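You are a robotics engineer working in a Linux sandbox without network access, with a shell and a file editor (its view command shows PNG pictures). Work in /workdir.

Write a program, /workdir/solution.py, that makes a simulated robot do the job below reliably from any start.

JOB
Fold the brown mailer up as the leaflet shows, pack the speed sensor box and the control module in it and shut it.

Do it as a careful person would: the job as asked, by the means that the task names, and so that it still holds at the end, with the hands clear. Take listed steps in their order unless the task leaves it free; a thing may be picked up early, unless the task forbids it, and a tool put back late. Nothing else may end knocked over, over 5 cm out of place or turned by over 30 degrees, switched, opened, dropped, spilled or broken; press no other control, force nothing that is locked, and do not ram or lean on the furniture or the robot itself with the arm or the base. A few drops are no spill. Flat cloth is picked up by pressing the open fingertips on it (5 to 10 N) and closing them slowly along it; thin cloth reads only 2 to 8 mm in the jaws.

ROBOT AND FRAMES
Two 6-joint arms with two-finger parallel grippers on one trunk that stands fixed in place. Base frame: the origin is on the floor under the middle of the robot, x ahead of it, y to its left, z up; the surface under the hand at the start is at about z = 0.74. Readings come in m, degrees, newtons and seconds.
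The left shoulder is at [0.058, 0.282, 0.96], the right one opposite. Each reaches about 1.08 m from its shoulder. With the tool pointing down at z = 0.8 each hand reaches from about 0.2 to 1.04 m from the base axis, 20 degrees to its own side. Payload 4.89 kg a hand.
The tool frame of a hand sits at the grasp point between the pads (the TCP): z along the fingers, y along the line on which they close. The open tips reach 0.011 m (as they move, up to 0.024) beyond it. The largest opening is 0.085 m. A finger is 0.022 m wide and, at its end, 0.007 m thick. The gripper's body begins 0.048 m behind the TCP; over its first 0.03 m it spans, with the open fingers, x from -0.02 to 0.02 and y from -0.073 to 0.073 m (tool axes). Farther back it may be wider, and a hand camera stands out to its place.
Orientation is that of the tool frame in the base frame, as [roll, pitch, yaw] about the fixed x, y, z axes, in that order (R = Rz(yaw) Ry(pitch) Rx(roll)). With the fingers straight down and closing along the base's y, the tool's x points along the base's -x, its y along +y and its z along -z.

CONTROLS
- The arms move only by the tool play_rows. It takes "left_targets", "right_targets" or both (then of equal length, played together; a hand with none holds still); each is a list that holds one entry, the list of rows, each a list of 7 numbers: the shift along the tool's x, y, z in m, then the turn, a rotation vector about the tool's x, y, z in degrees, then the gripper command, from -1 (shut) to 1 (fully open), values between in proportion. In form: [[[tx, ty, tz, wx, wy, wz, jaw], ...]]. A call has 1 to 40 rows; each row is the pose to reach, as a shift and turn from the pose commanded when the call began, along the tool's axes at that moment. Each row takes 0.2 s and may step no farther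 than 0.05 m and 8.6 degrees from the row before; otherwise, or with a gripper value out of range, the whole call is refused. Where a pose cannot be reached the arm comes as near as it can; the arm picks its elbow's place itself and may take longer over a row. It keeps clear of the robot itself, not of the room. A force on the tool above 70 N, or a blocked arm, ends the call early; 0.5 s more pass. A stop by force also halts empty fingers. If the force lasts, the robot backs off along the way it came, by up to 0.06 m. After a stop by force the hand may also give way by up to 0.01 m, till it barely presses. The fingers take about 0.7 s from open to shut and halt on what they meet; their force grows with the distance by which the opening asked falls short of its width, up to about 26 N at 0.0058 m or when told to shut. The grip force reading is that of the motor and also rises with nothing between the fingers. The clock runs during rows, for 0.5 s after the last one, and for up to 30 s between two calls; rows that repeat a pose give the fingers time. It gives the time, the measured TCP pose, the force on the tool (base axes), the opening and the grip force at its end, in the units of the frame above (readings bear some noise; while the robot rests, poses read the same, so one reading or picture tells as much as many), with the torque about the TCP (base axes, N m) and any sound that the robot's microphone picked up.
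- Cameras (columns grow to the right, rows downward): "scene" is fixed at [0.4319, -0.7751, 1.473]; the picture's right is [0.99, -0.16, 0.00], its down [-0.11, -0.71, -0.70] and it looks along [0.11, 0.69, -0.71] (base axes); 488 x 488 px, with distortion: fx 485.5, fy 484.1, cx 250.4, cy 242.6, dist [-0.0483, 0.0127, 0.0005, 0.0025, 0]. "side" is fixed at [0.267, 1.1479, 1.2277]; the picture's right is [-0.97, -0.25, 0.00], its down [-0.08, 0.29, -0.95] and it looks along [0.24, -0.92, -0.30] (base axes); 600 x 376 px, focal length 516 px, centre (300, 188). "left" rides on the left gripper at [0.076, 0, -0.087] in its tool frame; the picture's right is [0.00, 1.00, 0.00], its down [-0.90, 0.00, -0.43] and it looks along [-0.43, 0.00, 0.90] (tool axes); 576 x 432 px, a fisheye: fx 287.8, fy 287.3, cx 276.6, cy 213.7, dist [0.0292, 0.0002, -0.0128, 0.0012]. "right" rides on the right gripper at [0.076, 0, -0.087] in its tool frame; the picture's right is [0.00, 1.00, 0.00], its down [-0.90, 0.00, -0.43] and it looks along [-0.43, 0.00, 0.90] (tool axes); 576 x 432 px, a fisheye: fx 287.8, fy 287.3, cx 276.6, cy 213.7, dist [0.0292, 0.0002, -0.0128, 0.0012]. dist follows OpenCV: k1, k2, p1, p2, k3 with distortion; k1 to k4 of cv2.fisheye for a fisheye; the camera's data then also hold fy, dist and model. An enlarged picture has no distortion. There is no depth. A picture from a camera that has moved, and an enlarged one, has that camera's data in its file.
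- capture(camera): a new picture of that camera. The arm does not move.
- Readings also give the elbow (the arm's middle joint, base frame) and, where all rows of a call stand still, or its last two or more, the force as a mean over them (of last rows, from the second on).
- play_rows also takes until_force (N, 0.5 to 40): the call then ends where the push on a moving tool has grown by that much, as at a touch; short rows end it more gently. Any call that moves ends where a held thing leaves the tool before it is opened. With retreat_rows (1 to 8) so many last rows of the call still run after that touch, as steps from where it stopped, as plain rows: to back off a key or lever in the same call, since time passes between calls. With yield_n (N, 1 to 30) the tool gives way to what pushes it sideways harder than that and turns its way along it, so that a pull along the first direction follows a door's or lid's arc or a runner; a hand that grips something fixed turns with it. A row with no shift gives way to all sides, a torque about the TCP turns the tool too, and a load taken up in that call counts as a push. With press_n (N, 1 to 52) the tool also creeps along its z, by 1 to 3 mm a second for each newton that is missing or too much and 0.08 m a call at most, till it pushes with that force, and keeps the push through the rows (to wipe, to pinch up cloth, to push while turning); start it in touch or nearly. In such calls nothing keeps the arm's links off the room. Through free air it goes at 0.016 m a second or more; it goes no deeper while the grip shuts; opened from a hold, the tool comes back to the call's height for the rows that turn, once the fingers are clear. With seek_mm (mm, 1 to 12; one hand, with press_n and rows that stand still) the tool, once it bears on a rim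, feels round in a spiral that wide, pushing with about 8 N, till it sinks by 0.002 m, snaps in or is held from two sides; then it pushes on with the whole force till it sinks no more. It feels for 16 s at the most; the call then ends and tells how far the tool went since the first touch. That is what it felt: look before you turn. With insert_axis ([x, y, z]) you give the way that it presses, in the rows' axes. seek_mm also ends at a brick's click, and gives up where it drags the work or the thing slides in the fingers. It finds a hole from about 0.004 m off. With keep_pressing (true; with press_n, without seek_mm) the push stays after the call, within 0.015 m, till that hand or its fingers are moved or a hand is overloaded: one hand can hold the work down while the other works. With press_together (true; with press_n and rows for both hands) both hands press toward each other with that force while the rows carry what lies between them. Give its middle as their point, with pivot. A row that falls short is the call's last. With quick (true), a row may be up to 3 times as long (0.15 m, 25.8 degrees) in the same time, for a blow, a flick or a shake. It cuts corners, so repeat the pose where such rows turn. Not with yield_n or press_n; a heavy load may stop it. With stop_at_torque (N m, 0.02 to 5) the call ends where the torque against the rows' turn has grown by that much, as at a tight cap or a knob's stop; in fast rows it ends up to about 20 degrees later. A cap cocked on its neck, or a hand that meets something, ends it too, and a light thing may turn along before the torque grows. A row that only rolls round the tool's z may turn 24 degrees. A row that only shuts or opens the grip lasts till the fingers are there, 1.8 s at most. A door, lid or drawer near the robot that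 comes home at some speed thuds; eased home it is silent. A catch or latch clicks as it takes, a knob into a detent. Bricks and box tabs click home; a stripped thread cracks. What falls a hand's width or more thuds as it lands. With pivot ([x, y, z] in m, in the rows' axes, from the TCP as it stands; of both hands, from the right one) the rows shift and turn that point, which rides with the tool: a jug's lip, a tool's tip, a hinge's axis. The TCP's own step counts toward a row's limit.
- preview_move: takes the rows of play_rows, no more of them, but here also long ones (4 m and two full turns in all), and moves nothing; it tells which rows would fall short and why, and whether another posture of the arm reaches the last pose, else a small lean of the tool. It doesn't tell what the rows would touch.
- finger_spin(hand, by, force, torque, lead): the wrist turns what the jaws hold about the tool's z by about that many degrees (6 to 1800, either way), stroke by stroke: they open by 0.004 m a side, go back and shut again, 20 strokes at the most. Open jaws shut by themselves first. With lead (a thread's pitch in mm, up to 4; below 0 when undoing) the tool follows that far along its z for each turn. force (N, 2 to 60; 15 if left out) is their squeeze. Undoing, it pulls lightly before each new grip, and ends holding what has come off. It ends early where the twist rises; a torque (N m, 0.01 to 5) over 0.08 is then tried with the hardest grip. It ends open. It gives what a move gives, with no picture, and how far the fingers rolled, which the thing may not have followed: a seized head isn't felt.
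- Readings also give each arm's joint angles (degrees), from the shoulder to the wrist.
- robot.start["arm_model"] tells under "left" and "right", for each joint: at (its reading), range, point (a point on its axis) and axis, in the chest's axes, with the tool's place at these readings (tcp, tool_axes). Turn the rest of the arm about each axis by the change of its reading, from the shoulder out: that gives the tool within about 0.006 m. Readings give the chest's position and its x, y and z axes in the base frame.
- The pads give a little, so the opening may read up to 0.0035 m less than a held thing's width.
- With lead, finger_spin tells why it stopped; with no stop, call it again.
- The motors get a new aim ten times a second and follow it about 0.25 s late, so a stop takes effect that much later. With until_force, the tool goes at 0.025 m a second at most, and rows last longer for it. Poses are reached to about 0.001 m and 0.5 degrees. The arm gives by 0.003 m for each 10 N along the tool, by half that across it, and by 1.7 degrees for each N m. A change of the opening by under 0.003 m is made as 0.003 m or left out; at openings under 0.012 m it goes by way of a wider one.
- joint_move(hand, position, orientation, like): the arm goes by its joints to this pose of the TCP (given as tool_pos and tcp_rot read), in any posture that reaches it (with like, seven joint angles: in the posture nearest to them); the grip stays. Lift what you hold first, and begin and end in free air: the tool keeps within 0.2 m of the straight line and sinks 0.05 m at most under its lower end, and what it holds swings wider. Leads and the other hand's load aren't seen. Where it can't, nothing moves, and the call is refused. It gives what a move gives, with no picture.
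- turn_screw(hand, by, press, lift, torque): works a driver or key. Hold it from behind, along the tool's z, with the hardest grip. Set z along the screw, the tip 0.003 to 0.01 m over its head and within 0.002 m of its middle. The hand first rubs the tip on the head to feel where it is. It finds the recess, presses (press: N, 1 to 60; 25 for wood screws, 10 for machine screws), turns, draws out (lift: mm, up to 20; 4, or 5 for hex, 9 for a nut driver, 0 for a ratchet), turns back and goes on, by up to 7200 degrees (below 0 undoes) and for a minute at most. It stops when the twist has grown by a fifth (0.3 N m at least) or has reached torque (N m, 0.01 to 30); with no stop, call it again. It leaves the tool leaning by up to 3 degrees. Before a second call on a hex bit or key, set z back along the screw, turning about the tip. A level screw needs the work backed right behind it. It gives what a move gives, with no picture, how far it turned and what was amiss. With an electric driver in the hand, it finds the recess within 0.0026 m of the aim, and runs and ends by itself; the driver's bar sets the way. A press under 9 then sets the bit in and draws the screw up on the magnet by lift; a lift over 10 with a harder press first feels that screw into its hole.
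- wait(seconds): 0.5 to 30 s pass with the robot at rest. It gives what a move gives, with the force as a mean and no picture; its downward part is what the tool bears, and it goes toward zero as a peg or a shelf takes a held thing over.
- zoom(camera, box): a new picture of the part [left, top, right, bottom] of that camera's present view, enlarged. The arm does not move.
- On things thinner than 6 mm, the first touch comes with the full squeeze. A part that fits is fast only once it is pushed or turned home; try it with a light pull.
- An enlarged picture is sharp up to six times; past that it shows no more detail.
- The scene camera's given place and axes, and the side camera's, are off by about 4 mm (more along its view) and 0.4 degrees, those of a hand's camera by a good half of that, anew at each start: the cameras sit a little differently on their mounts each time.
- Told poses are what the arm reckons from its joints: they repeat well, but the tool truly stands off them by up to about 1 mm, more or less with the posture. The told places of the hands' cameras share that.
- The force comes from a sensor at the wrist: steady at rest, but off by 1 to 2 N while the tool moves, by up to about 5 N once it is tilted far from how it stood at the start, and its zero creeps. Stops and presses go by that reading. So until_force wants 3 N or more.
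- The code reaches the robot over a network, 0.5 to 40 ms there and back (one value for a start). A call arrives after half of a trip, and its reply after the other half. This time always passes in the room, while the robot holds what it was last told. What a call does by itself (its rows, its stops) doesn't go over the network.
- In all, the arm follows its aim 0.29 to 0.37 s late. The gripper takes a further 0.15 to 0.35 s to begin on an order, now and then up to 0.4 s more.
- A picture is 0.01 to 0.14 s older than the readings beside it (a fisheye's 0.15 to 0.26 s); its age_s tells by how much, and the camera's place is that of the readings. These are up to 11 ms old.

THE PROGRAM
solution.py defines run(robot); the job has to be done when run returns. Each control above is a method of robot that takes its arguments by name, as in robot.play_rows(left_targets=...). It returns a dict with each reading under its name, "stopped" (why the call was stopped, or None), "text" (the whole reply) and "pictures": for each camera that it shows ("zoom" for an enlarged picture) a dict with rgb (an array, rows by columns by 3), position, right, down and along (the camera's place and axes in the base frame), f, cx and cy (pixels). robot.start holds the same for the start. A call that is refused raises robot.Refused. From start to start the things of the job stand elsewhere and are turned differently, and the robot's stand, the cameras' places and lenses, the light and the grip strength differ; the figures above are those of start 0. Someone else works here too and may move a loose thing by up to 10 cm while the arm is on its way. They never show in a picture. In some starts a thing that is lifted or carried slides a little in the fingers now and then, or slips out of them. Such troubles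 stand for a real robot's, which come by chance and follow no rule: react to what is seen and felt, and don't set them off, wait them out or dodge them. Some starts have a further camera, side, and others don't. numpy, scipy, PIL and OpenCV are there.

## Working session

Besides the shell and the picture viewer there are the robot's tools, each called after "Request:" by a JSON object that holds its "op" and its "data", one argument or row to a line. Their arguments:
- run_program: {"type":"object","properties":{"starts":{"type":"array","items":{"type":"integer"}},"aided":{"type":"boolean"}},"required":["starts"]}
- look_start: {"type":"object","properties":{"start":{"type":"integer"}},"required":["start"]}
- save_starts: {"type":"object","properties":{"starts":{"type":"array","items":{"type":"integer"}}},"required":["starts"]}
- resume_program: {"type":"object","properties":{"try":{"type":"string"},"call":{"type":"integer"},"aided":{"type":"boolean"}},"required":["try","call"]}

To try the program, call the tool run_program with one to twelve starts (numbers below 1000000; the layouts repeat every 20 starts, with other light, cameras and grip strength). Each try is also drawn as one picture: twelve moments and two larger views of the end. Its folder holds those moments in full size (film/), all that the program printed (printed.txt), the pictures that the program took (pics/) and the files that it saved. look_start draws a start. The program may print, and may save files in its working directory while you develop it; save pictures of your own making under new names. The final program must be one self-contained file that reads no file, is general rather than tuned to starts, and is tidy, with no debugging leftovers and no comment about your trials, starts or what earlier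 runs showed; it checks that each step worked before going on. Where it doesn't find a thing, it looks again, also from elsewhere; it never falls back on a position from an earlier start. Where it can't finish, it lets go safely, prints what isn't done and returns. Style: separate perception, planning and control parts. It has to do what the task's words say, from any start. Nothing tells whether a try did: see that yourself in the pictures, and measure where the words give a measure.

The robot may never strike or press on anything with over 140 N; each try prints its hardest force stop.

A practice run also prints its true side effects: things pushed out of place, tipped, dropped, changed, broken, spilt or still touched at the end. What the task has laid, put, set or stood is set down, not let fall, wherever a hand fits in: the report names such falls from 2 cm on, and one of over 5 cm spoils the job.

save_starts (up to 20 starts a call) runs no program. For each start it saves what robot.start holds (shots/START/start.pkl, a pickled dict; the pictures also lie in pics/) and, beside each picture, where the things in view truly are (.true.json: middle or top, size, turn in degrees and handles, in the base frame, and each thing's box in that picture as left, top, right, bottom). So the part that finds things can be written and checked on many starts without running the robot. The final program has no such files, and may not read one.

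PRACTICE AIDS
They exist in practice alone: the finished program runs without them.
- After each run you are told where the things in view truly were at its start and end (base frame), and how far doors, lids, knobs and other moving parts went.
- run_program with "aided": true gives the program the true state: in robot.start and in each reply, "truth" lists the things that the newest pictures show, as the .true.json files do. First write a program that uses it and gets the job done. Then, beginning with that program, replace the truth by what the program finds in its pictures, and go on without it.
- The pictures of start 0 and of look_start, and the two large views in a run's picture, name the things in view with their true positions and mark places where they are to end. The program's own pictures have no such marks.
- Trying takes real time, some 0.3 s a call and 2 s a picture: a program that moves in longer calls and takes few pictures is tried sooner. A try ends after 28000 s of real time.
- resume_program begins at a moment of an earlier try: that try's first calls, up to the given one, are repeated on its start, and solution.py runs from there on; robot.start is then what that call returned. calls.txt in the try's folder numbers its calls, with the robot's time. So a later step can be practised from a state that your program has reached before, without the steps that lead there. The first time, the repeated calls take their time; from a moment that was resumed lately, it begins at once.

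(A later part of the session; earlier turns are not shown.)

```bash
cd /workdir && ls && wc -l src/*.py
```

```text
__pycache__
b.sh
dev
m.py
mont.py
pics
runs
shots
solution.py
src
src_v1
start0
tr.py
v
  184 src/ctrl.py
   70 src/dbg.py
  147 src/head.py
  487 src/job.py
  346 src/plan.py
  306 src/see.py
 1540 total
```

```bash
cd /workdir && cat src/job.py
```

```text
# ======================================================================================
# The job
# ======================================================================================

SURVEYS = (((500, 220, 28), (500, 220, 0)), ((560, 400, 20), (600, 140, -10)))
OVER_FOLD = 160


class Unfinished(Exception):
    """A step failed for good."""


def expect(condition, complaint):
    if not condition:
        raise Trouble(complaint)


class Job:
    def __init__(self, robot):
        self.arms = Arms(robot)
        self.height = TABLE_HEIGHT
        self.edge = self.station = self.mailer = None
        self.places, self.views, self.unsettled, self.packed = {}, [], {}, []
        self.doubt = 0

    def agenda(self):
        """(what, how, arguments) in the leaflet's order."""
        return [
            ('find the mailer and the things to pack', self.survey),
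            ("lay the blank straight at the table's edge", self.place_blank),
            ('measure the cameras against the blank', self.calibrate),
            ('raise the tuck flap off the table', self.pry, 'tuck', 'right'),
            *((f'raise the {side} inner wall off the table', self.pry, 'inner', side) for side in ('right', 'left')),
            ('raise the lid off the table', self.lift_lid),
            ('fold the front wall up', self.fold_front),
            ('fold the back wall up', self.fold_back),
            *((f'fold the {side} ears in', self.fold_ears, side) for side in ('right', 'left')),
            *((f'roll the {side} side wall and lock its tab', self.lock_side, side) for side in HANDS),
            ('bend the lid back', self.bend_lid_back),
            *((f'pack the {item.name}', self.pack, item) for item in ITEMS),
            ('fold the wings and the tuck flap', self.fold_lid_flaps),
            ('shut the lid', self.shut),
        ]

    # ---- Hands and eyes

    def hand(self, name, frame=None):
        """A hand in the mailer's frame, or in a frame where the mailer is to be."""
        return Hand(self.arms, name, frame or self.mailer.frame, name == 'left')

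    def free_hand(self, name):
        """A hand in the table's frame."""
        return Hand(self.arms, name, Frame(UP * self.height, 0), False)

    def stand(self, pose):
        """The hands go to a pose at the station and to its mirror image."""
        self.arms.fly({name: self.hand(name, self.station).to_base(pose) for name in HANDS}, self.height + CRUISE)

    def views_from(self, pose):
        self.stand(pose)
        return [self.arms.view(name) for name in HANDS]

    def look(self, expected=None):
        """Both hands stand back and the model is fitted afresh, with the creases that were worked on."""
        self.views = self.views_from(watch_pose())
        guess = Mailer(self.mailer.frame, {**self.mailer.angles, **(expected or {})})
        mailer = recognise_mailer(guess, self.views, self.unsettled)
        self.doubt = misfit(mailer, self.views)
        expect(self.doubt < 0.1, 'the mailer does not look as it should')
        self.mailer, self.unsettled = mailer, {}
        return mailer.angles

    def confirm(self, hand):
        """Before hand touches the mailer, the other hand checks that it still lies where it did."""
        expect(misfit(self.mailer, [self.arms.view(OTHER[hand.name])]) < self.doubt + 0.04, 'the mailer has been moved')

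    def hold(self, name, pose, force):
        hand = self.hand(name)
        hand.fly(shifted(pose, dz=50))
        self.confirm(hand)
        hand.press(pose, force)
        return hand

    def pinch_front(self, name, station):
        """Takes the front wall and slides the mailer to station, where the other hand looks how it came to lie."""
        hand, pose = self.hand(name), pinch_on_front(48 if self.packed else 32)
        hand.fly(backed(pose, 70))
        self.confirm(hand)
        hand.move(pose, step=12)
        expect(1 < hand.close() < 6, 'the front wall is not between the fingers')
        self.station = station
        self.unsettled = {'front': (60, 100), 'back': (35, 100)}
        self.mailer = Mailer(self.mailer.frame, {**self.mailer.angles, 'front': 90})
        if not lies_at(self.mailer.frame, station, 2):
            hand = self.hand(name, station)
            hand.move(opened(pose, 0), step=10, turn=3, carrying=True)
            self.mailer = Mailer(station, self.mailer.angles)
            self.hand(OTHER[name], station).fly(watch_pose())
        views = [self.arms.view(OTHER[name])]
        self.mailer = fit_folds(self.mailer, views, {'back': self.unsettled['back']})
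        expect(misfit(self.mailer, views) < self.doubt + 0.04, 'the mailer did not follow the fingers')
        return hand

    def hold_tray(self, name):
        return self.pinch_front(name, station_for_tray(self.edge, self.height))

    @staticmethod
    def let_go(hand):
        hand.release(44)
        hand.move(backed(hand.aim, 80), step=20)

    def bring(self, station, slack):
        """If the mailer lies off station, it is slid there by its front wall."""
        if not lies_at(self.mailer.frame, station, slack):
            self.let_go(self.pinch_front('left', station))
            self.look()

    def retreat(self):
        """Each hand that is near the table opens a little and draws back along its fingers."""
        for name in HANDS:
            hand = self.free_hand(name)
            if hand.actual.at[2] < 220:
                hand.release(min(WIDE_OPEN, hand.actual.gap + 12))
                try:
                    hand.move(backed(hand.aim, 20), step=5)
                    hand.move(backed(hand.aim, 60), step=20)
                except Trouble:
                    hand.move(shifted(hand.aim, 0.1 * (500 - hand.aim.at[0]), dz=60), step=10)

    # ---- Finding things and making room

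    def survey(self):
        views = []
        for poses in SURVEYS:
            for pose in poses:
                self.arms.fly({name: self.free_hand(name).to_base(survey_pose(name, *pose)) for name in HANDS},
                              self.height + CRUISE)
                views += [self.arms.view(name) for name in HANDS]
            self.edge = self.edge or find_table_edge(views, self.height)
            if self.edge is None:
                continue
            self.station = self.station or station_at_edge(self.edge, self.height)
            middle = vec(self.edge + 180, 0, self.height)
            for item in ITEMS:
                if item not in self.packed:
                    self.places[item] = find_item_on_table(item, views, self.edge, self.height)
            if self.mailer is None:
                blank = fit_mailer(search_mailer(Mailer(Frame(middle, 0), {}), views, 260, np.arange(0, 360, 4)), views)
                self.mailer = blank if misfit(blank, views) < 0.1 else None
            if self.mailer and all(self.places.values()):
                self.views = views
                return
        raise Trouble('not everything is in sight')

    def place_blank(self, slack=1):
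        for _ in range(10):
            route = blank_route(self.mailer.frame, self.station, self.edge)
            in_the_way = [item for item in ITEMS if is_in_the_way(self.places[item].origin, route)]
            if in_the_way:
                self.park(in_the_way[0], route)
            elif lies_at(self.mailer.frame, self.station, slack):
                return
            else:
                self.drag(route)
        raise Trouble('the blank does not come to its place')

    def drag(self, route):
        paths, end = drag_paths(route, self.edge)
        self.stand(watch_pose())
        for name in HANDS:
            hand = self.free_hand(name)
            hand.fly(shifted(paths[name][0], dz=50))
            if name == HANDS[0]:
                self.confirm(hand)
            depth = hand.press(paths[name][0], 10)
            paths[name] = [hand.to_base(shifted(pose, dz=-depth)) for pose in paths[name]]
        self.arms.move(paths, step=15)
        self.arms.move({name: [shifted(path[-1], dz=height) for height in (4, 8, 12, 40)] for name, path in paths.items()})
        self.mailer = Mailer(end, self.mailer.angles)
        self.look()

    def calibrate(self):
        views = [view for pose in (*calibration_poses(), watch_pose()) for view in self.views_from(pose)]
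        self.mailer = fit_mailer(self.mailer, views, mounts=self.arms.mounts)
        expect(misfit(self.mailer, views) < 0.02, 'the pictures of the blank disagree')

    # ---- The items

    def pick(self, item):
        """Takes an item from the table, after a close look, and lifts it just clear."""
        for _ in range(4):
            if self.places[item] is None:
                self.survey()
            place = self.places[item]
            hand = self.free_hand('left' if place.origin[1] > 0 else 'right')
            easy = -135 * SIDE[hand.name]
            grip = over_item(place.origin - UP * self.height, easy + wrapped(place.yaw - easy, 180), item.width)
            if np.linalg.norm((hand.aim.at - grip.at)[:2]) < 15 and hand.aim.at[2] < 160:
                break
            hand.fly(opened(shifted(grip, dz=110), WIDE_OPEN))
            self.places[item] = find_item(item, [self.arms.view(hand.name)], place.origin, 120)
        else:
            raise Trouble(f'the {item.name} does not keep its place')
        grip = opened(grip, item.width + 26)
        hand.move(shifted(grip, dz=35))
        expect(not hand.move(grip, step=5, until_force=8), f'the fingers met something beside the {item.name}')
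        expect(abs(hand.close(item.width - 5) - item.width) < 3.5, f'the {item.name} is not in the fingers')
        hand.move(shifted(hand.aim, dz=12), step=6, carrying=True)
        return hand

    def park(self, item, route):
        spots = [spot for spot in parking_places(self.places[item].origin, route, self.edge)
                 if is_bare_table(self.views, vec(*spot[:2], self.height), 55)]
        spot = (spots or parking_places(self.places[item].origin, route, self.edge))[0]
        hand = self.pick(item)
        hand.move(hand.aim._replace(at=vec(*spot[:2], hand.aim.at[2])), step=20, carrying=True)
        self.set_down(hand, item)

    def set_down(self, hand, item):
        hand.move(shifted(hand.aim, dz=-12), step=4, until_force=5)
        spot = vec(*hand.to_base(hand.aim).at[:2], self.height + item.height)
        hand.release(item.width + 26)
        hand.move(opened(shifted(hand.aim, dz=110), WIDE_OPEN))
        self.places[item] = find_item(item, [self.arms.view(hand.name)], spot, 120)
        expect(self.places[item], f'the {item.name} is not where it was set down')
        hand.move(shifted(hand.aim, dz=CRUISE - hand.aim.at[2]))

    def pack(self, item):
        self.bring(station_for_tray(self.edge, self.height), 8)
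        top = CARD + sum(other.height for other in self.packed) + item.height
        hand = self.hand(self.pick(item).name)
        inside, above, beside = packing_poses(item, top)
        try:
            self.put_in(hand, item, inside, above, beside)
        except Slipped:
            print(f'The {item.name} slipped from the fingers.')
            hand.move(shifted(hand.aim, dz=40), step=10)
        hand.fly(opened(shifted(above, dz=55), WIDE_OPEN), 0 if abs(hand.aim.at[0]) < 20 else CRUISE)
        found = find_item(item, [self.arms.view(hand.name)], self.mailer.frame.to_base(UP * top), 45)
        expect(found, f'the {item.name} is not in the mailer')
        self.packed.append(item)
        self.look()

    def put_in(self, hand, item, inside, above, beside):
        """Carries the item low to the mailer and over its side. If it can't go in, it is set down beside it."""
        low = shifted(beside, dz=hand.aim.at[2] - beside.at[2])
        hand.move(low, step=25, carrying=True)
        try:
            self.confirm(hand)
        except Trouble:
            self.set_down(hand, item)
            raise
        hand.move(beside, above, step=25, carrying=True)
        hand.move(inside, step=5, until_force=10, carrying=True)
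        if hand.actual.at[2] > inside.at[2] + 12:
            hand.move(above, beside, low, step=20, carrying=True)
            self.set_down(hand, item)
            raise Trouble(f'the {item.name} does not go in')
        hand.release(item.width + 5)
        hand.move(opened(above, item.width + 5), step=20)

    # ---- Folding

    def pry(self, flap, side):
        name = flap if flap == 'tuck' else f'{side} inner'
        if self.mailer.angles.get(name, 0) > 14:
            return
        self.place_blank(slack=2.5)
        holder = self.hold(OTHER[side], HOLD_ON_LID if flap == 'tuck' else HOLD_ON_FAR_WALL, 28)
        hand, out = self.hand(side), crease({}, FLAPS[flap][0])[1]
        beside = on_flap_edge(flap, 0, -8)
        hand.fly(shifted(beside, dz=30), 90)
        hand.move(shifted(beside, dz=5), step=12)
        hand.move(shifted(beside, dz=-3), step=2)
        table = hand.actual.at[2] - beside.at[2]
        hand.move(*(shifted(on_flap_edge(flap, 0, squeeze), dz=table - 2.5) for squeeze in (-8, 4)), step=2)
        rim = out * ((hand.actual.at - on_flap_edge(flap, 0, 0).at) @ out)
        self.unsettled = {name: (0, 60)}
        hand.move(*(shifted(on_flap_edge(flap, angle, 5), *rim[:2], table - 2.5 * max(0, 1 - angle / 5))
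                    for angle in steps(0, 60 if flap == 'tuck' else 65, 5)))
        hand.move(*(shifted(hand.aim, *(out + 0.3 * UP) * distance) for distance in (5, 10, 20, 30)))
        holder.lift_off()
        expect(self.look({name: 25})[name] > 14, 'the flap stayed down')

    def lift_lid(self):
        if self.mailer.angles.get('back', 0) > 35:
            return
        self.place_blank(slack=2.5)
        holder, hand = self.hold('left', HOLD_FOR_LIFT, 34), self.hand('right')
        path = lid_lift_path(108)
        first = path[0][1]
        hand.fly(shifted(first, du=25, dz=25))
        hand.move(shifted(first, du=22, dz=3), shifted(first, du=18), step=5)
        self.unsettled = {'back': (0, 90), 'lid': (-10, 50), 'tuck': (10, 70)}
        hand.move(*(pose for _, pose in path), step=15)
        hand.move(*(pose for angle, pose in path[::-1] if angle >= 45))
        hand.move(shifted(hand.aim, 90, 20, 10))
        holder.lift_off()
        expect(self.look({'back': 50, 'lid': 3, 'tuck': 31})['back'] > 35, 'the lid stayed down')

    @staticmethod
    def over_fold(hand, name, pose_at):
        """From 140 degrees on, pushes until the wall, felt by the fingertips, is bent far enough to rest upright."""
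        told = 140
        for _ in range(6):
            lacking = OVER_FOLD - wall_angle_at(name, opened(hand.actual, 0))
            if lacking < 1.5 or told >= 185:
                break
            further = min(told + min(15, 1.1 * lacking), 185)
            hand.move(*map(pose_at, steps(told, further, 1.5)[1:]))
            told = further
        hand.move(*map(pose_at, steps(told, 108, 5)))
        return lacking < 8

    def fold_front(self):
        first = self.mailer.angles.get('front', 0) - 15
        if first < 0:
            self.place_blank(slack=2)
        elif first > 50:
            self.bring(self.station, 3)
        holder, hand, first = self.hold('left', HOLD_ON_BASE, 42), self.hand('right'), max(first, 0)
        hand.fly(shifted(on_front(first), dv=-10, dz=30))
        hand.move(shifted(on_front(first), dv=-8), on_front(first), step=5)
        self.unsettled = {'front': (0, 120), 'left front ear': (-60, 10), 'right front ear': (-60, 10)}
        hand.move(*map(on_front, steps(first, 140, 4)))
        bent = self.over_fold(hand, 'front', on_front)
        hand.move(*map(on_front, steps(108, 75, 5)))
        hand.move(shifted(hand.aim, dv=-10, dz=60))
        holder.lift_off()
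        angles = self.look({'front': 85, 'left front ear': -30, 'right front ear': -30})
        expect(bent and angles['front'] > 65, 'the front wall does not stay up')

    def fold_back(self):
        self.bring(station_for_back(self.edge, self.height), 2)
        holder, hand = self.hold('left', HOLD_ON_SIDE_FLAP, 44), self.hand('right')
        first = min(self.mailer.angles['back'] - 8, 75)
        hand.fly(shifted(on_back(first), 220, 30, 20))
        hand.move(shifted(on_back(first), 60, 40, 10), on_back(first))
        self.unsettled = {'back': (40, 120), 'front': (60, 100), 'left back ear': (-60, 10), 'right back ear': (-60, 10)}
        hand.move(*map(on_back, np.r_[steps(first, 88, 4), steps(90, 108, 2), steps(112, 140, 4)]))
        bent = self.over_fold(hand, 'back', on_back)
        hand.move(shifted(hand.aim, dv=70, dz=10))
        holder.lift_off()
        angles = self.look({'back': 88, 'lid': 0, 'left back ear': -27, 'right back ear': -27})
        expect(bent and angles['back'] > 68, 'the back wall does not stay up')

    def fold_ears(self, side):
        holder, hand = self.hold_tray(OTHER[side]), self.hand(side)
        names = [f'{side} back ear', f'{side} front ear']
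        self.unsettled.update({name: (-40, 100) for name in names})
        for wall, last, entry in (('back', 165, (70, 20, 35)), ('front', 160, (0, -10, 40))):
            path = ear_path(wall, last)
            hand.fly(shifted(path[0][1], *entry), 190)
            hand.move(*(pose for _, pose in path), step=15)
            hand.move(*(pose for angle, pose in path[::-1] if angle > 62))
            hand.move(backed(hand.aim, 70))
        self.let_go(holder)
        angles = self.look({'back': 78, 'front': 86, **dict.fromkeys(names, 82)})
        expect(min(angles[name] for name in names) > 55, 'an ear still stands out')

    def stand_back_wall(self, hand):
        first = self.mailer.angles['back'] - 15
        hand.fly(shifted(behind_lid(first), du=150))
        hand.move(*map(behind_lid, steps(first, 98, 5)))
        hand.move(behind_lid(78), shifted(behind_lid(78), du=150))

    def lock_side(self, side):
        if self.mailer.angles.get(f'{side} outer', 0) > 82:
            return
        holder, hand = self.hold_tray(OTHER[side]), self.hand(side)
        if self.mailer.angles['back'] < 84:
            self.stand_back_wall(hand)
        path, clicks = side_path(), self.arms.clicks
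        hand.fly(shifted(path[0], du=20, dz=40), 170)
        hand.move(shifted(path[0], du=15, dz=6), step=15)
        hand.move(path[0], step=5)
        self.unsettled.update({f'{side} outer': (0, 95), f'{side} top': (0, 100), f'{side} inner': (10, 110)})
        hand.move(*path, step=15)
        hand.move(on_ridge(28, 15, 82), on_ridge(38, 13, 70), step=8, turn=5)
        hand.move(on_ridge(38, 13, 54), step=3)
        hand.close()
        hand.move(on_ridge(38, 0, 46), step=2)
        for height in steps(44, 38, 2):
            if self.arms.clicks > clicks or hand.force[2] > 52:
                break
            hand.move(on_ridge(38, 0, height), step=2)
        hand.move(on_ridge(38, 0, 62), step=4)
        hand.release(30)
        hand.move(backed(hand.aim, 90))
        self.let_go(holder)
        locked = {name: angle for name, angle in TRAY.items() if name.startswith(side)}
        expect(self.look({'back': 88, 'front': 90, **locked})[f'{side} outer'] > 82, 'the side wall sprang open')

    def bend_lid_back(self):
        holder, hand = self.hold_tray('left'), self.hand('right')
        first = self.mailer.angles['back'] - 90 + self.mailer.angles['lid'] + 10
        hand.fly(shifted(before_lid(first), du=110, dz=20))
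        self.unsettled = {'lid': (-70, 20)}
        hand.move(*map(before_lid, steps(first, -86, 6)))
        hand.move(*map(before_lid, steps(-80, -25, 8)))
        hand.move(shifted(hand.aim, du=110, dz=20))
        self.let_go(holder)
        expect(self.look({**TRAY, 'lid': -41})['lid'] < -25, 'the lid is still over the box')

    def fold_lid_flaps(self):
        self.bring(station_for_tray(self.edge, self.height), 8)
        lid = self.mailer.angles['lid']
        left, right, path = self.hand('left'), self.hand('right'), wing_path(lid)
        left.fly(backed(across_lid(lid, 44), 100))
        self.confirm(left)
        right.fly(backed(path[0][1], 70))
        left.move(across_lid(lid, 44), step=15)
        expect(1 < left.close() < 12, 'the lid is not between the fingers')
        self.unsettled = {'lid': (-70, 0), 'tuck': (20, 100), 'left wing': (0, 130), 'right wing': (0, 130)}
        self.squeeze_wing(right, lid, path)
        left.release(44)
        left.move(backed(left.aim, 85), backed(path[0][1], 60))
        self.squeeze_wing(left, lid, path)
        self.leave_wing(right, path)
        right.fly(backed(on_tuck(lid, 5), 40), 220)
        right.move(*(on_tuck(lid, angle) for angle in np.r_[steps(5, 122, 7), steps(115, 40, 10)]))
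        right.move(shifted(right.aim, du=100, dz=30))
        self.leave_wing(left, path)
        angles = self.look({'tuck': 59, 'left wing': 103, 'right wing': 103})
        expect(min(angles['left wing'], angles['right wing']) > 88 and angles['tuck'] > 45, 'a flap of the lid sprang back')

    @staticmethod
    def squeeze_wing(hand, lid, path):
        hand.move(path[0][1], step=20)
        hand.move(*(pose for _, pose in path))
        hand.move(across_lid(lid, 6, 1.5), across_lid(lid, 0, 1.5), step=4)

    @staticmethod
    def leave_wing(hand, path):
        hand.release(path[-1][1].gap)
        hand.move(*(pose for angle, pose in path[::-1] if angle > 70))
        hand.move(backed(hand.aim, 80))

    def shut(self):
        self.bring(station_for_tray(self.edge, self.height), 8)
        holder, hand = self.hold('left', hold_on_side_wall(), 20), self.hand('right')
        path = shut_path(self.mailer.angles['lid'] - 17)
        hand.fly(shifted(path[0], dz=70))
        hand.move(path[0], step=20)
        self.unsettled = {'lid': (-40, 95), 'tuck': (40, 110)}
        hand.move(*path[1:16])
        hand.move(*path[16:], step=12, turn=4)
        hand.move(shifted(path[-1], dz=-4), step=2)
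        hand.move(shifted(path[-1], dz=70), step=10)
        holder.lift_off()
        angles = self.look({'lid': 91, 'tuck': 88})
        expect(angles['lid'] > 85 and angles['tuck'] > 78, 'the lid is not shut')

    # ---- The whole

    def attempt(self, what, how, *arguments):
        """Does a step; after trouble the hands draw back, look again and try it anew."""
        for tries in range(3):
            try:
                if tries:
                    self.retreat()
                    if self.mailer:
                        self.look()
                return how(*arguments)
            except Trouble as trouble:
                print(f'Trouble while trying to {what}: {trouble}.')
        raise Unfinished

    def run(self):
        remaining = self.agenda()
        try:
            while remaining:
                self.attempt(*remaining[0])
                remaining.pop(0)
            print('The mailer is folded, packed and shut.')
        except Unfinished:
            try:
                self.retreat()
            except Trouble as trouble:
                print(f'The hands could not draw back fully: {trouble}.')
            print('Not done: ' + '; '.join(what for what, *_ in remaining) + '.')


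def run(robot):
    Job(robot).run()
```

```bash
cd /workdir && cat src/plan.py
```

```text
# ======================================================================================
# Planning
# Poses in the mailer's frame are those of the right hand; the left hand works their mirror image.
# ======================================================================================

CAMERA_IN_TOOL = vec(76, 0, -87)
BLANK_MIDDLE = vec(0, 20, 0)
ROBOT_FRONT = 195
TABLE_DEPTH = 380
DRAG_GAIN = 1.25
GRIP_DEPTH = 12


def attitude(lean_u, lean_v, camera):
    """Axes of a hand that points down, its body leaning by these degrees and its camera toward this azimuth."""
    return rotation(-lean_v, lean_u, 0) @ rotation(0, 0, camera) @ np.diag([1., -1, -1])


def shifted(pose, du=0, dv=0, dz=0):
    return pose._replace(at=pose.at + vec(du, dv, dz))


def backed(pose, distance):
    return pose._replace(at=pose.at - pose.axes[:, 2] * distance)


def opened(pose, gap):
    return pose._replace(gap=gap)


def mirrored(pose):
    flip = vec(-1, 1, 1)
    return Pose(pose.at * flip, flip[:, None] * pose.axes * vec(1, -1, 1), pose.gap)


def tips_of(pose, fingers=(-1, 1)):
    return tip_points(pose.gap, fingers) @ pose.axes.T + pose.at


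def touching(axes, gap, point, normal, fingers=(-1, 1)):
    """The pose at which the fingertips press along normal on a face, at point."""
    tips = tip_points(gap, fingers) @ axes.T
    lead = tips @ normal
    weight = np.exp(lead - lead.max())
    middle = weight @ tips / weight.sum()
    return Pose(point - middle - normal * (lead.max() - middle @ normal), axes, gap)


def on_panel(angles, name, radius, u, axes, gap=0, fingers=(-1, 1)):
    """The fingertips on a panel's outer face, this far from its crease."""
    point, out, normal = crease(angles, name)
    return touching(axes, gap, point + radius * out - normal * CARD / 2 + vec(u, 0, 0), normal, fingers)


def raised_to(pose, lowest):
    return shifted(pose, dz=max(0, lowest - tips_of(pose)[:, 2].min()))


def between(keys, counts):
    keys = np.array(keys, float)
    return [keys[0]] + [a + (b - a) * k / n for a, b, n in zip(keys, keys[1:], counts) for k in range(1, n + 1)]


# ---- Looking

def looking(axes, target, distance):
    """The pose whose camera has target in the free part of its picture."""
    return Pose(target - axes @ (distance * vec(-sin(8), 0, cos(8)) + CAMERA_IN_TOOL), axes, WIDE_OPEN)


def watch_pose():
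    return looking(attitude(40, 8, -90), vec(0, 45, 30), 420)


def calibration_poses():
    return [looking(attitude(*angles), vec(20, 45, 0), distance) for angles, distance in (
        ((48, 0, 180), 350), ((25, 0, 0), 360), ((36, -8, 55), 380))]


def survey_pose(hand, x, y, tilt):
    """In the frame of the table: the camera above (x, y), tilted toward the robot."""
    axes = attitude(tilt, 0, 180)
    return Pose(vec(x, -SIDE[hand] * y, 370) - axes @ CAMERA_IN_TOOL, axes, WIDE_OPEN)


# ---- Where the mailer is worked on

def station_at_edge(edge, height):
    """The lid points away from the robot and the front wall hangs over the table's edge."""
    return Frame(vec(edge + 85, 0, height), -90)


def station_for_back(edge, height):
    """Turned so that the right hand reaches behind the lid and the left arm keeps clear of its shoulder."""
    return Frame(vec(edge + 85, 0, height), -108)


def station_for_tray(edge, height):
    """Far enough from the shoulders for hands that lean outward."""
    return Frame(vec(max(edge + 75, 445), 0, height), -90)


def lies_at(frame, station, slack=1):
    u, v, _ = station.from_base(frame.origin) / slack
    return abs(u) < 20 and abs(v) < 5 and abs(wrapped(frame.yaw - station.yaw)) < 2.5 * slack


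def blank_route(frame, goal, edge):
    """Frames along which the flat blank is turned and slid to goal, clear of the robot and the table's back."""
    start, end = frame.to_base(BLANK_MIDDLE), goal.to_base(BLANK_MIDDLE)
    turn = wrapped(goal.yaw - frame.yaw)
    rim = rim_points(Mailer(Frame(vec(0, 0, 0), 0), {}))[:, 0] - BLANK_MIDDLE
    route = [Frame(start, frame.yaw)]
    for share in np.linspace(0, 1, int(abs(turn) / 6) + 2):
        turned = Frame(start + (end - start) * share, frame.yaw + turn * share)
        reach = rim @ turned.axes[0]
        turned.origin[0] = max(min(turned.origin[0], edge + TABLE_DEPTH - reach.max()), ROBOT_FRONT - reach.min())
        route.append(turned)
    return route


def drag_paths(route, edge):
    """One stroke along the route, with a hand on each side of the blank's middle, and the frame that it ends at.

    The hands go a little farther than the blank is to, since the card creeps under them.
    """
    turns = DRAG_GAIN * (np.unwrap([frame.yaw for frame in route], period=360) - route[0].yaw)
    places = [route[0].origin + DRAG_GAIN * (frame.origin - route[0].origin) for frame in route]
    for count in range(len(route), 1, -1):
        bearings = 90 - turns[count - 1] / 2 + turns[:count]
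        points = {hand: np.array([place[:2] - SIDE[hand] * 100 * vec(cos(bearing), sin(bearing))
                                  for place, bearing in zip(places, bearings)]) for hand in HANDS}
        if abs(turns[count - 1]) <= 104 and min(own[:, 0].min() for own in points.values()) > edge + 20:
            break
    paths = {hand: [pressing(*point, attitude(0, -SIDE[hand] * 22, 180)) for point in points[hand]] for hand in HANDS}
    return paths, Frame(route[count - 1].to_base(-BLANK_MIDDLE), route[count - 1].yaw)


def is_in_the_way(place, route):
    return abs(place[1]) < 325 or min(np.linalg.norm((frame.origin - place)[:2]) for frame in route) < 320


def parking_places(place, route, edge):
    side = np.sign(place[1])
    y = side * max(385, max(side * frame.origin[1] for frame in route) + 335)
    return [vec(edge + x, y + side * dy, place[2]) for dy in (0, 60) for x in (140, 220, 90, 290)]


# ---- Holding the mailer

def pressing(u, v, axes, gap=0):
    return touching(axes, gap, vec(u, v, CARD), -UP)


HOLD_ON_LID = pressing(0, 135, attitude(15, -25, -90))
HOLD_ON_FAR_WALL = pressing(-105, -27, attitude(38, 0, -90))
HOLD_FOR_LIFT = pressing(0, -20, attitude(25, -25, -45))
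HOLD_ON_BASE = pressing(45, 28, attitude(30, -14, -90))
HOLD_ON_SIDE_FLAP = pressing(144, -18, attitude(45, 0, 180), 45)


def pinch_on_front(tip_height):
    axes = attitude(25, 0, 0)
    return Pose(vec(28, -51.5, tip_height) - axes[:, 2] * tip_reach(0), axes, 62)


def hold_on_side_wall():
    axes = attitude(22, 0, 0)
    return Pose(vec(89.5, 0, 63.3) - axes @ vec(-1.5, 0, tip_reach(50)), axes, 50)


# ---- Raising the flaps that lie flat on the table

FLAPS = {'tuck': ('tuck', 53.7, 0, 180), 'inner': ('right top', 64.7, -27, -90)}


def on_flap_edge(flap, angle, squeeze):
    """Shut, upright fingers whose back bears on a flap's free edge, so that friction lifts it to this angle."""
    name, length, along, camera = FLAPS[flap]
    point, out, normal = crease({name: angle}, name)
    level = crease({}, name)[1]
    corner = point + along * abs(level[[1, 0, 2]]) + (length - squeeze) * out - normal * CARD / 2
    return Pose(corner + 7 * level + UP * tip_reach(0), attitude(0, 0, camera), 0)


def lid_lift_path(last):
    """The fingers go under the tuck flap from the side and raise lid and back wall by it."""
    shaft = np.vstack([tip_points(0) - UP * depth for depth in range(0, 28, 2)])
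    path = []
    for angle in np.r_[steps(0, 10, 2), steps(13, last, 3)]:
        axes = attitude(42, np.interp(angle, [30, 100], [0, 20]), 180)
        point, out, normal = crease({'back': angle, 'lid': min(angle * 0.75, 10), 'tuck': 28}, 'tuck')
        radius, u = np.interp(angle, [0, 2, 10, last], [40, 40, 8, 28]), np.interp(angle, [0, 6], [66, 62])
        at = point + radius * out + vec(u, 0, 0) - axes[:, 2] * tip_reach(0)
        under = shaft @ axes.T + at
        at = at - normal * (((under[under[:, 0] < 72.5] - point) @ normal).max() + CARD / 2)
        path.append((angle, raised_to(Pose(at, axes, 0), 1)))
    return path


# ---- Front and back wall

def on_front(angle):
    """Shut fingers that hold the front wall at this angle: by its edge while it is low, then by its face."""
    axes = attitude(0, -np.interp(angle, [20, 60], [15, 25]), 90)
    point, out, normal = crease({'front': angle}, 'front')
    if axes[:, 2] @ normal >= 0:
        return on_panel({'front': angle}, 'front', np.interp(angle, [70, 110, 125, 175], [49, 54, 54, 44]), 45, axes)
    rim = point + vec(45, 0, 0) - normal * CARD / 2 + np.interp(angle, [20, 45], [57.5, 59.5]) * out
    return Pose(rim - axes @ vec(11 * np.sign(axes[:, 0] @ normal), 0, tip_reach(0) - 11), axes, 0)


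def on_back(angle):
    """Shut fingers behind the back wall: high up on the lid at first, then on the wall itself."""
    axes = attitude(np.interp(angle, [65, 120], [30, 5]), np.interp(angle, [65, 120], [46, 25]), -90)
    return on_panel({'back': angle}, 'back', np.interp(angle, [88, 108, 125, 175], [120, 54, 54, 44]), -35, axes)


def behind_lid(angle):
    return on_panel({'back': angle}, 'back', 130, 50, attitude(30, 30, -90))


def wall_angle_at(name, pose):
    """The angle of a wall that the fingertips bear on at this pose."""
    tips, angles = tips_of(pose), np.arange(100, 185, 0.5)
    lead = [((tips - point) @ normal).max() + CARD / 2 for point, _, normal in (crease({name: a}, name) for a in angles)]
    return angles[np.abs(lead).argmin()]


# ---- Ears and side walls

def ear_path(wall, last):
    """Shut fingers sweep an ear inward, well past the angle at which it is to rest."""
    keys = [-50, -20, 10, 40, 70, 100, 160]
    leans = [(41, 20, -150), (41, 15, -160), (42, 0, -178), (42, -20, -178), (36, -30, -150), (31, -30, -120), (28, -30, -105)]
    name, path = f'right {wall} ear', []
    for angle in steps(-68 if wall == 'back' else -55, last, 7):
        if wall == 'back':
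            axes, height = attitude(*(np.interp(angle, keys, column) for column in np.transpose(leans))), 15
        else:
            axes, height = attitude(6, np.interp(angle, [100, 150], [-14, -6]), -90), 32
        pose = on_panel({wall: 90, name: angle}, name, 33, 0, axes)
        path.append((angle, shifted(pose, dz=height - tips_of(pose)[:, 2].min())))
    return path


def side_path():
    """The inner finger raises the side and rolls the inner wall down over the ears; the outer one backs the wall."""
    keys = [  # outer wall, wall top, inner wall, radius of the touch, lean along u and v, opening, outer finger's slack
        (0, 0, 15, 44, 40, 0, 0, 0), (2, 6, 34, 44, 40, 0, 0, 0), (20, 8, 44, 42, 40, 0, 0, 0),
        (55, 8, 44, 42, 32, -5, 0, 0), (90, 9, 46, 42, 22, -9, 44, 0), (90, 12, 70, 36, 20, -12, 50, 6),
        (90, 12, 100, 34, 20, -14, 44, 1), (90, 12, 135, 32, 10, -15, 30, 0), (90, 28, 133, 32, 0, -18, 18, 0)]
    path = []
    for outer, top, inner, radius, lean_u, lean_v, gap, slack in between(keys, (2, 4, 6, 6, 4, 5, 5, 4)):
        angles = {'right outer': outer, 'right top': top, 'right inner': inner}
        axes = attitude(lean_u, lean_v, -90)
        point, out, normal = crease(angles, 'right inner')
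        finger = 1 if axes[0, 1] < 0 else -1
        if axes[:, 2] @ normal < 0 and outer < 45:
            pose = Pose(point - normal * CARD / 2 + 60 * out - axes @ vec(0, finger * 12.5, tip_reach(0) - 16), axes, gap)
        else:
            for _ in range(6):
                pose = on_panel(angles, 'right inner', radius, 0, axes, gap, (finger,))
                if inner >= 70:
                    gap += 89.5 + slack - tips_of(pose, (-finger,))[:, 0].min()
        path.append(raised_to(pose, 2))
    return path


def on_ridge(lean, gap, height):
    """The fingers straddle the double wall; the edge of the leaning palm is over its ridge at this height."""
    axes = attitude(0, -lean, -90)
    return Pose(vec(84.6, -22, height) - axes @ vec(15, 0, -48), axes, gap)


# ---- The lid

def before_lid(angle):
    """Shut fingers on the inner face of the lid."""
    point, out, normal = crease({**TRAY, 'lid': angle}, 'lid')
    axes = attitude(28, np.interp(angle, [-70, -5], [0, -36]), -90)
    return touching(axes, 0, point + 68 * out + normal * CARD / 2 + vec(50, 0, 0), -normal)


def across_lid(lid, gap, offset=0):
    """The fingers point in from the side, within the lid's plane, and close across it."""
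    point, out, normal = crease({**TRAY, 'lid': lid}, 'lid')
    along = -cos(38) * vec(1, 0, 0) - sin(38) * out
    at = point + 60 * out + vec(54, 0, 0) + normal * offset - along * tip_reach(0)
    return Pose(at, np.column_stack([np.cross(normal, along), normal, along]), gap)


def wing_path(lid):
    """The front finger sweeps a wing round; the other one comes to lie behind the lid."""
    axes = across_lid(lid, 0).axes
    hinge, rise, inward = crease({**TRAY, 'lid': lid}, 'lid')
    path = []
    for angle in steps(-20, 150, 8):
        point, out, normal = crease({**TRAY, 'lid': lid, 'right wing': angle}, 'right wing')
        contact = point + 60 * rise + np.interp(angle, [60, 150], [36, 30]) * out - normal * CARD / 2
        gap = 44
        for _ in range(5):
            pose = touching(axes, gap, contact, normal, (1,))
            if angle > 95:
                gap += (pose.at - hinge) @ inward - gap / 2 + CARD / 2 + np.interp(angle, [95, 130], [5, 0])
        path.append((angle, pose))
    return path


def on_tuck(lid, angle):
    axes = attitude(30, np.interp(lid + angle, [0, 90], [30, 0]), -90)
    return on_panel({**TRAY, 'lid': lid, 'tuck': angle}, 'tuck', 38, 30, axes)


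def shut_path(first):
    """The back finger brings the lid down; the front one presses the tuck flap in until it is behind the front wall."""
    keys = [  # lid, tuck flap, the back finger's distance from the flap, lean, opening
        (first, 60, 8, 28, 80), (0, 60, 14, 25, 80), (30, 60, 20, 22, 80), (40, 62, 22, 14, 56), (46, 88, 27, -8, 0),
        (53, 114, 31, -24, 0), (67, 107, 29, -22, 34), (73, 102, 26, -15, 45), (92, 90, 18, -5, 50)]
    path = []
    for lid, tuck, back, lean, gap in between(keys, (7, 5, 3, 4, 4, 4, 2, 5)):
        angles, axes = {**TRAY, 'lid': lid, 'tuck': tuck}, attitude(15, lean, 0)
        behind = 1 if axes[1, 1] > 0 else -1
        corner, _, inward = crease(angles, 'tuck')
        for _ in range(12):
            pose = on_panel(angles, 'lid', 100 - back, 20, axes, gap, (behind,))
            if 40 < lid <= 67:
                gap = np.clip(gap + ((tips_of(pose, (-behind,)) - corner) @ inward).max() + CARD / 2, 0, 76)
        path.append(pose)
    return path


# ---- The items

def over_item(top, camera, width):
    """Upright fingers across an item whose top has its middle at top."""
    return Pose(top + UP * (tip_reach(width) - GRIP_DEPTH), attitude(0, 0, camera), width)


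def packing_poses(item, top):
    """The hand with an item: in the mailer, as deep as the knuckles allow; above it; and out beside it."""
    inside = opened(over_item(vec(0, -5, max(top + 2, 21 + GRIP_DEPTH)), 0, item.width), item.width - 5)
    above = opened(over_item(vec(0, -5, 72 + item.height), 0, item.width), item.width - 5)
    return inside, above, shifted(above, du=190)
```

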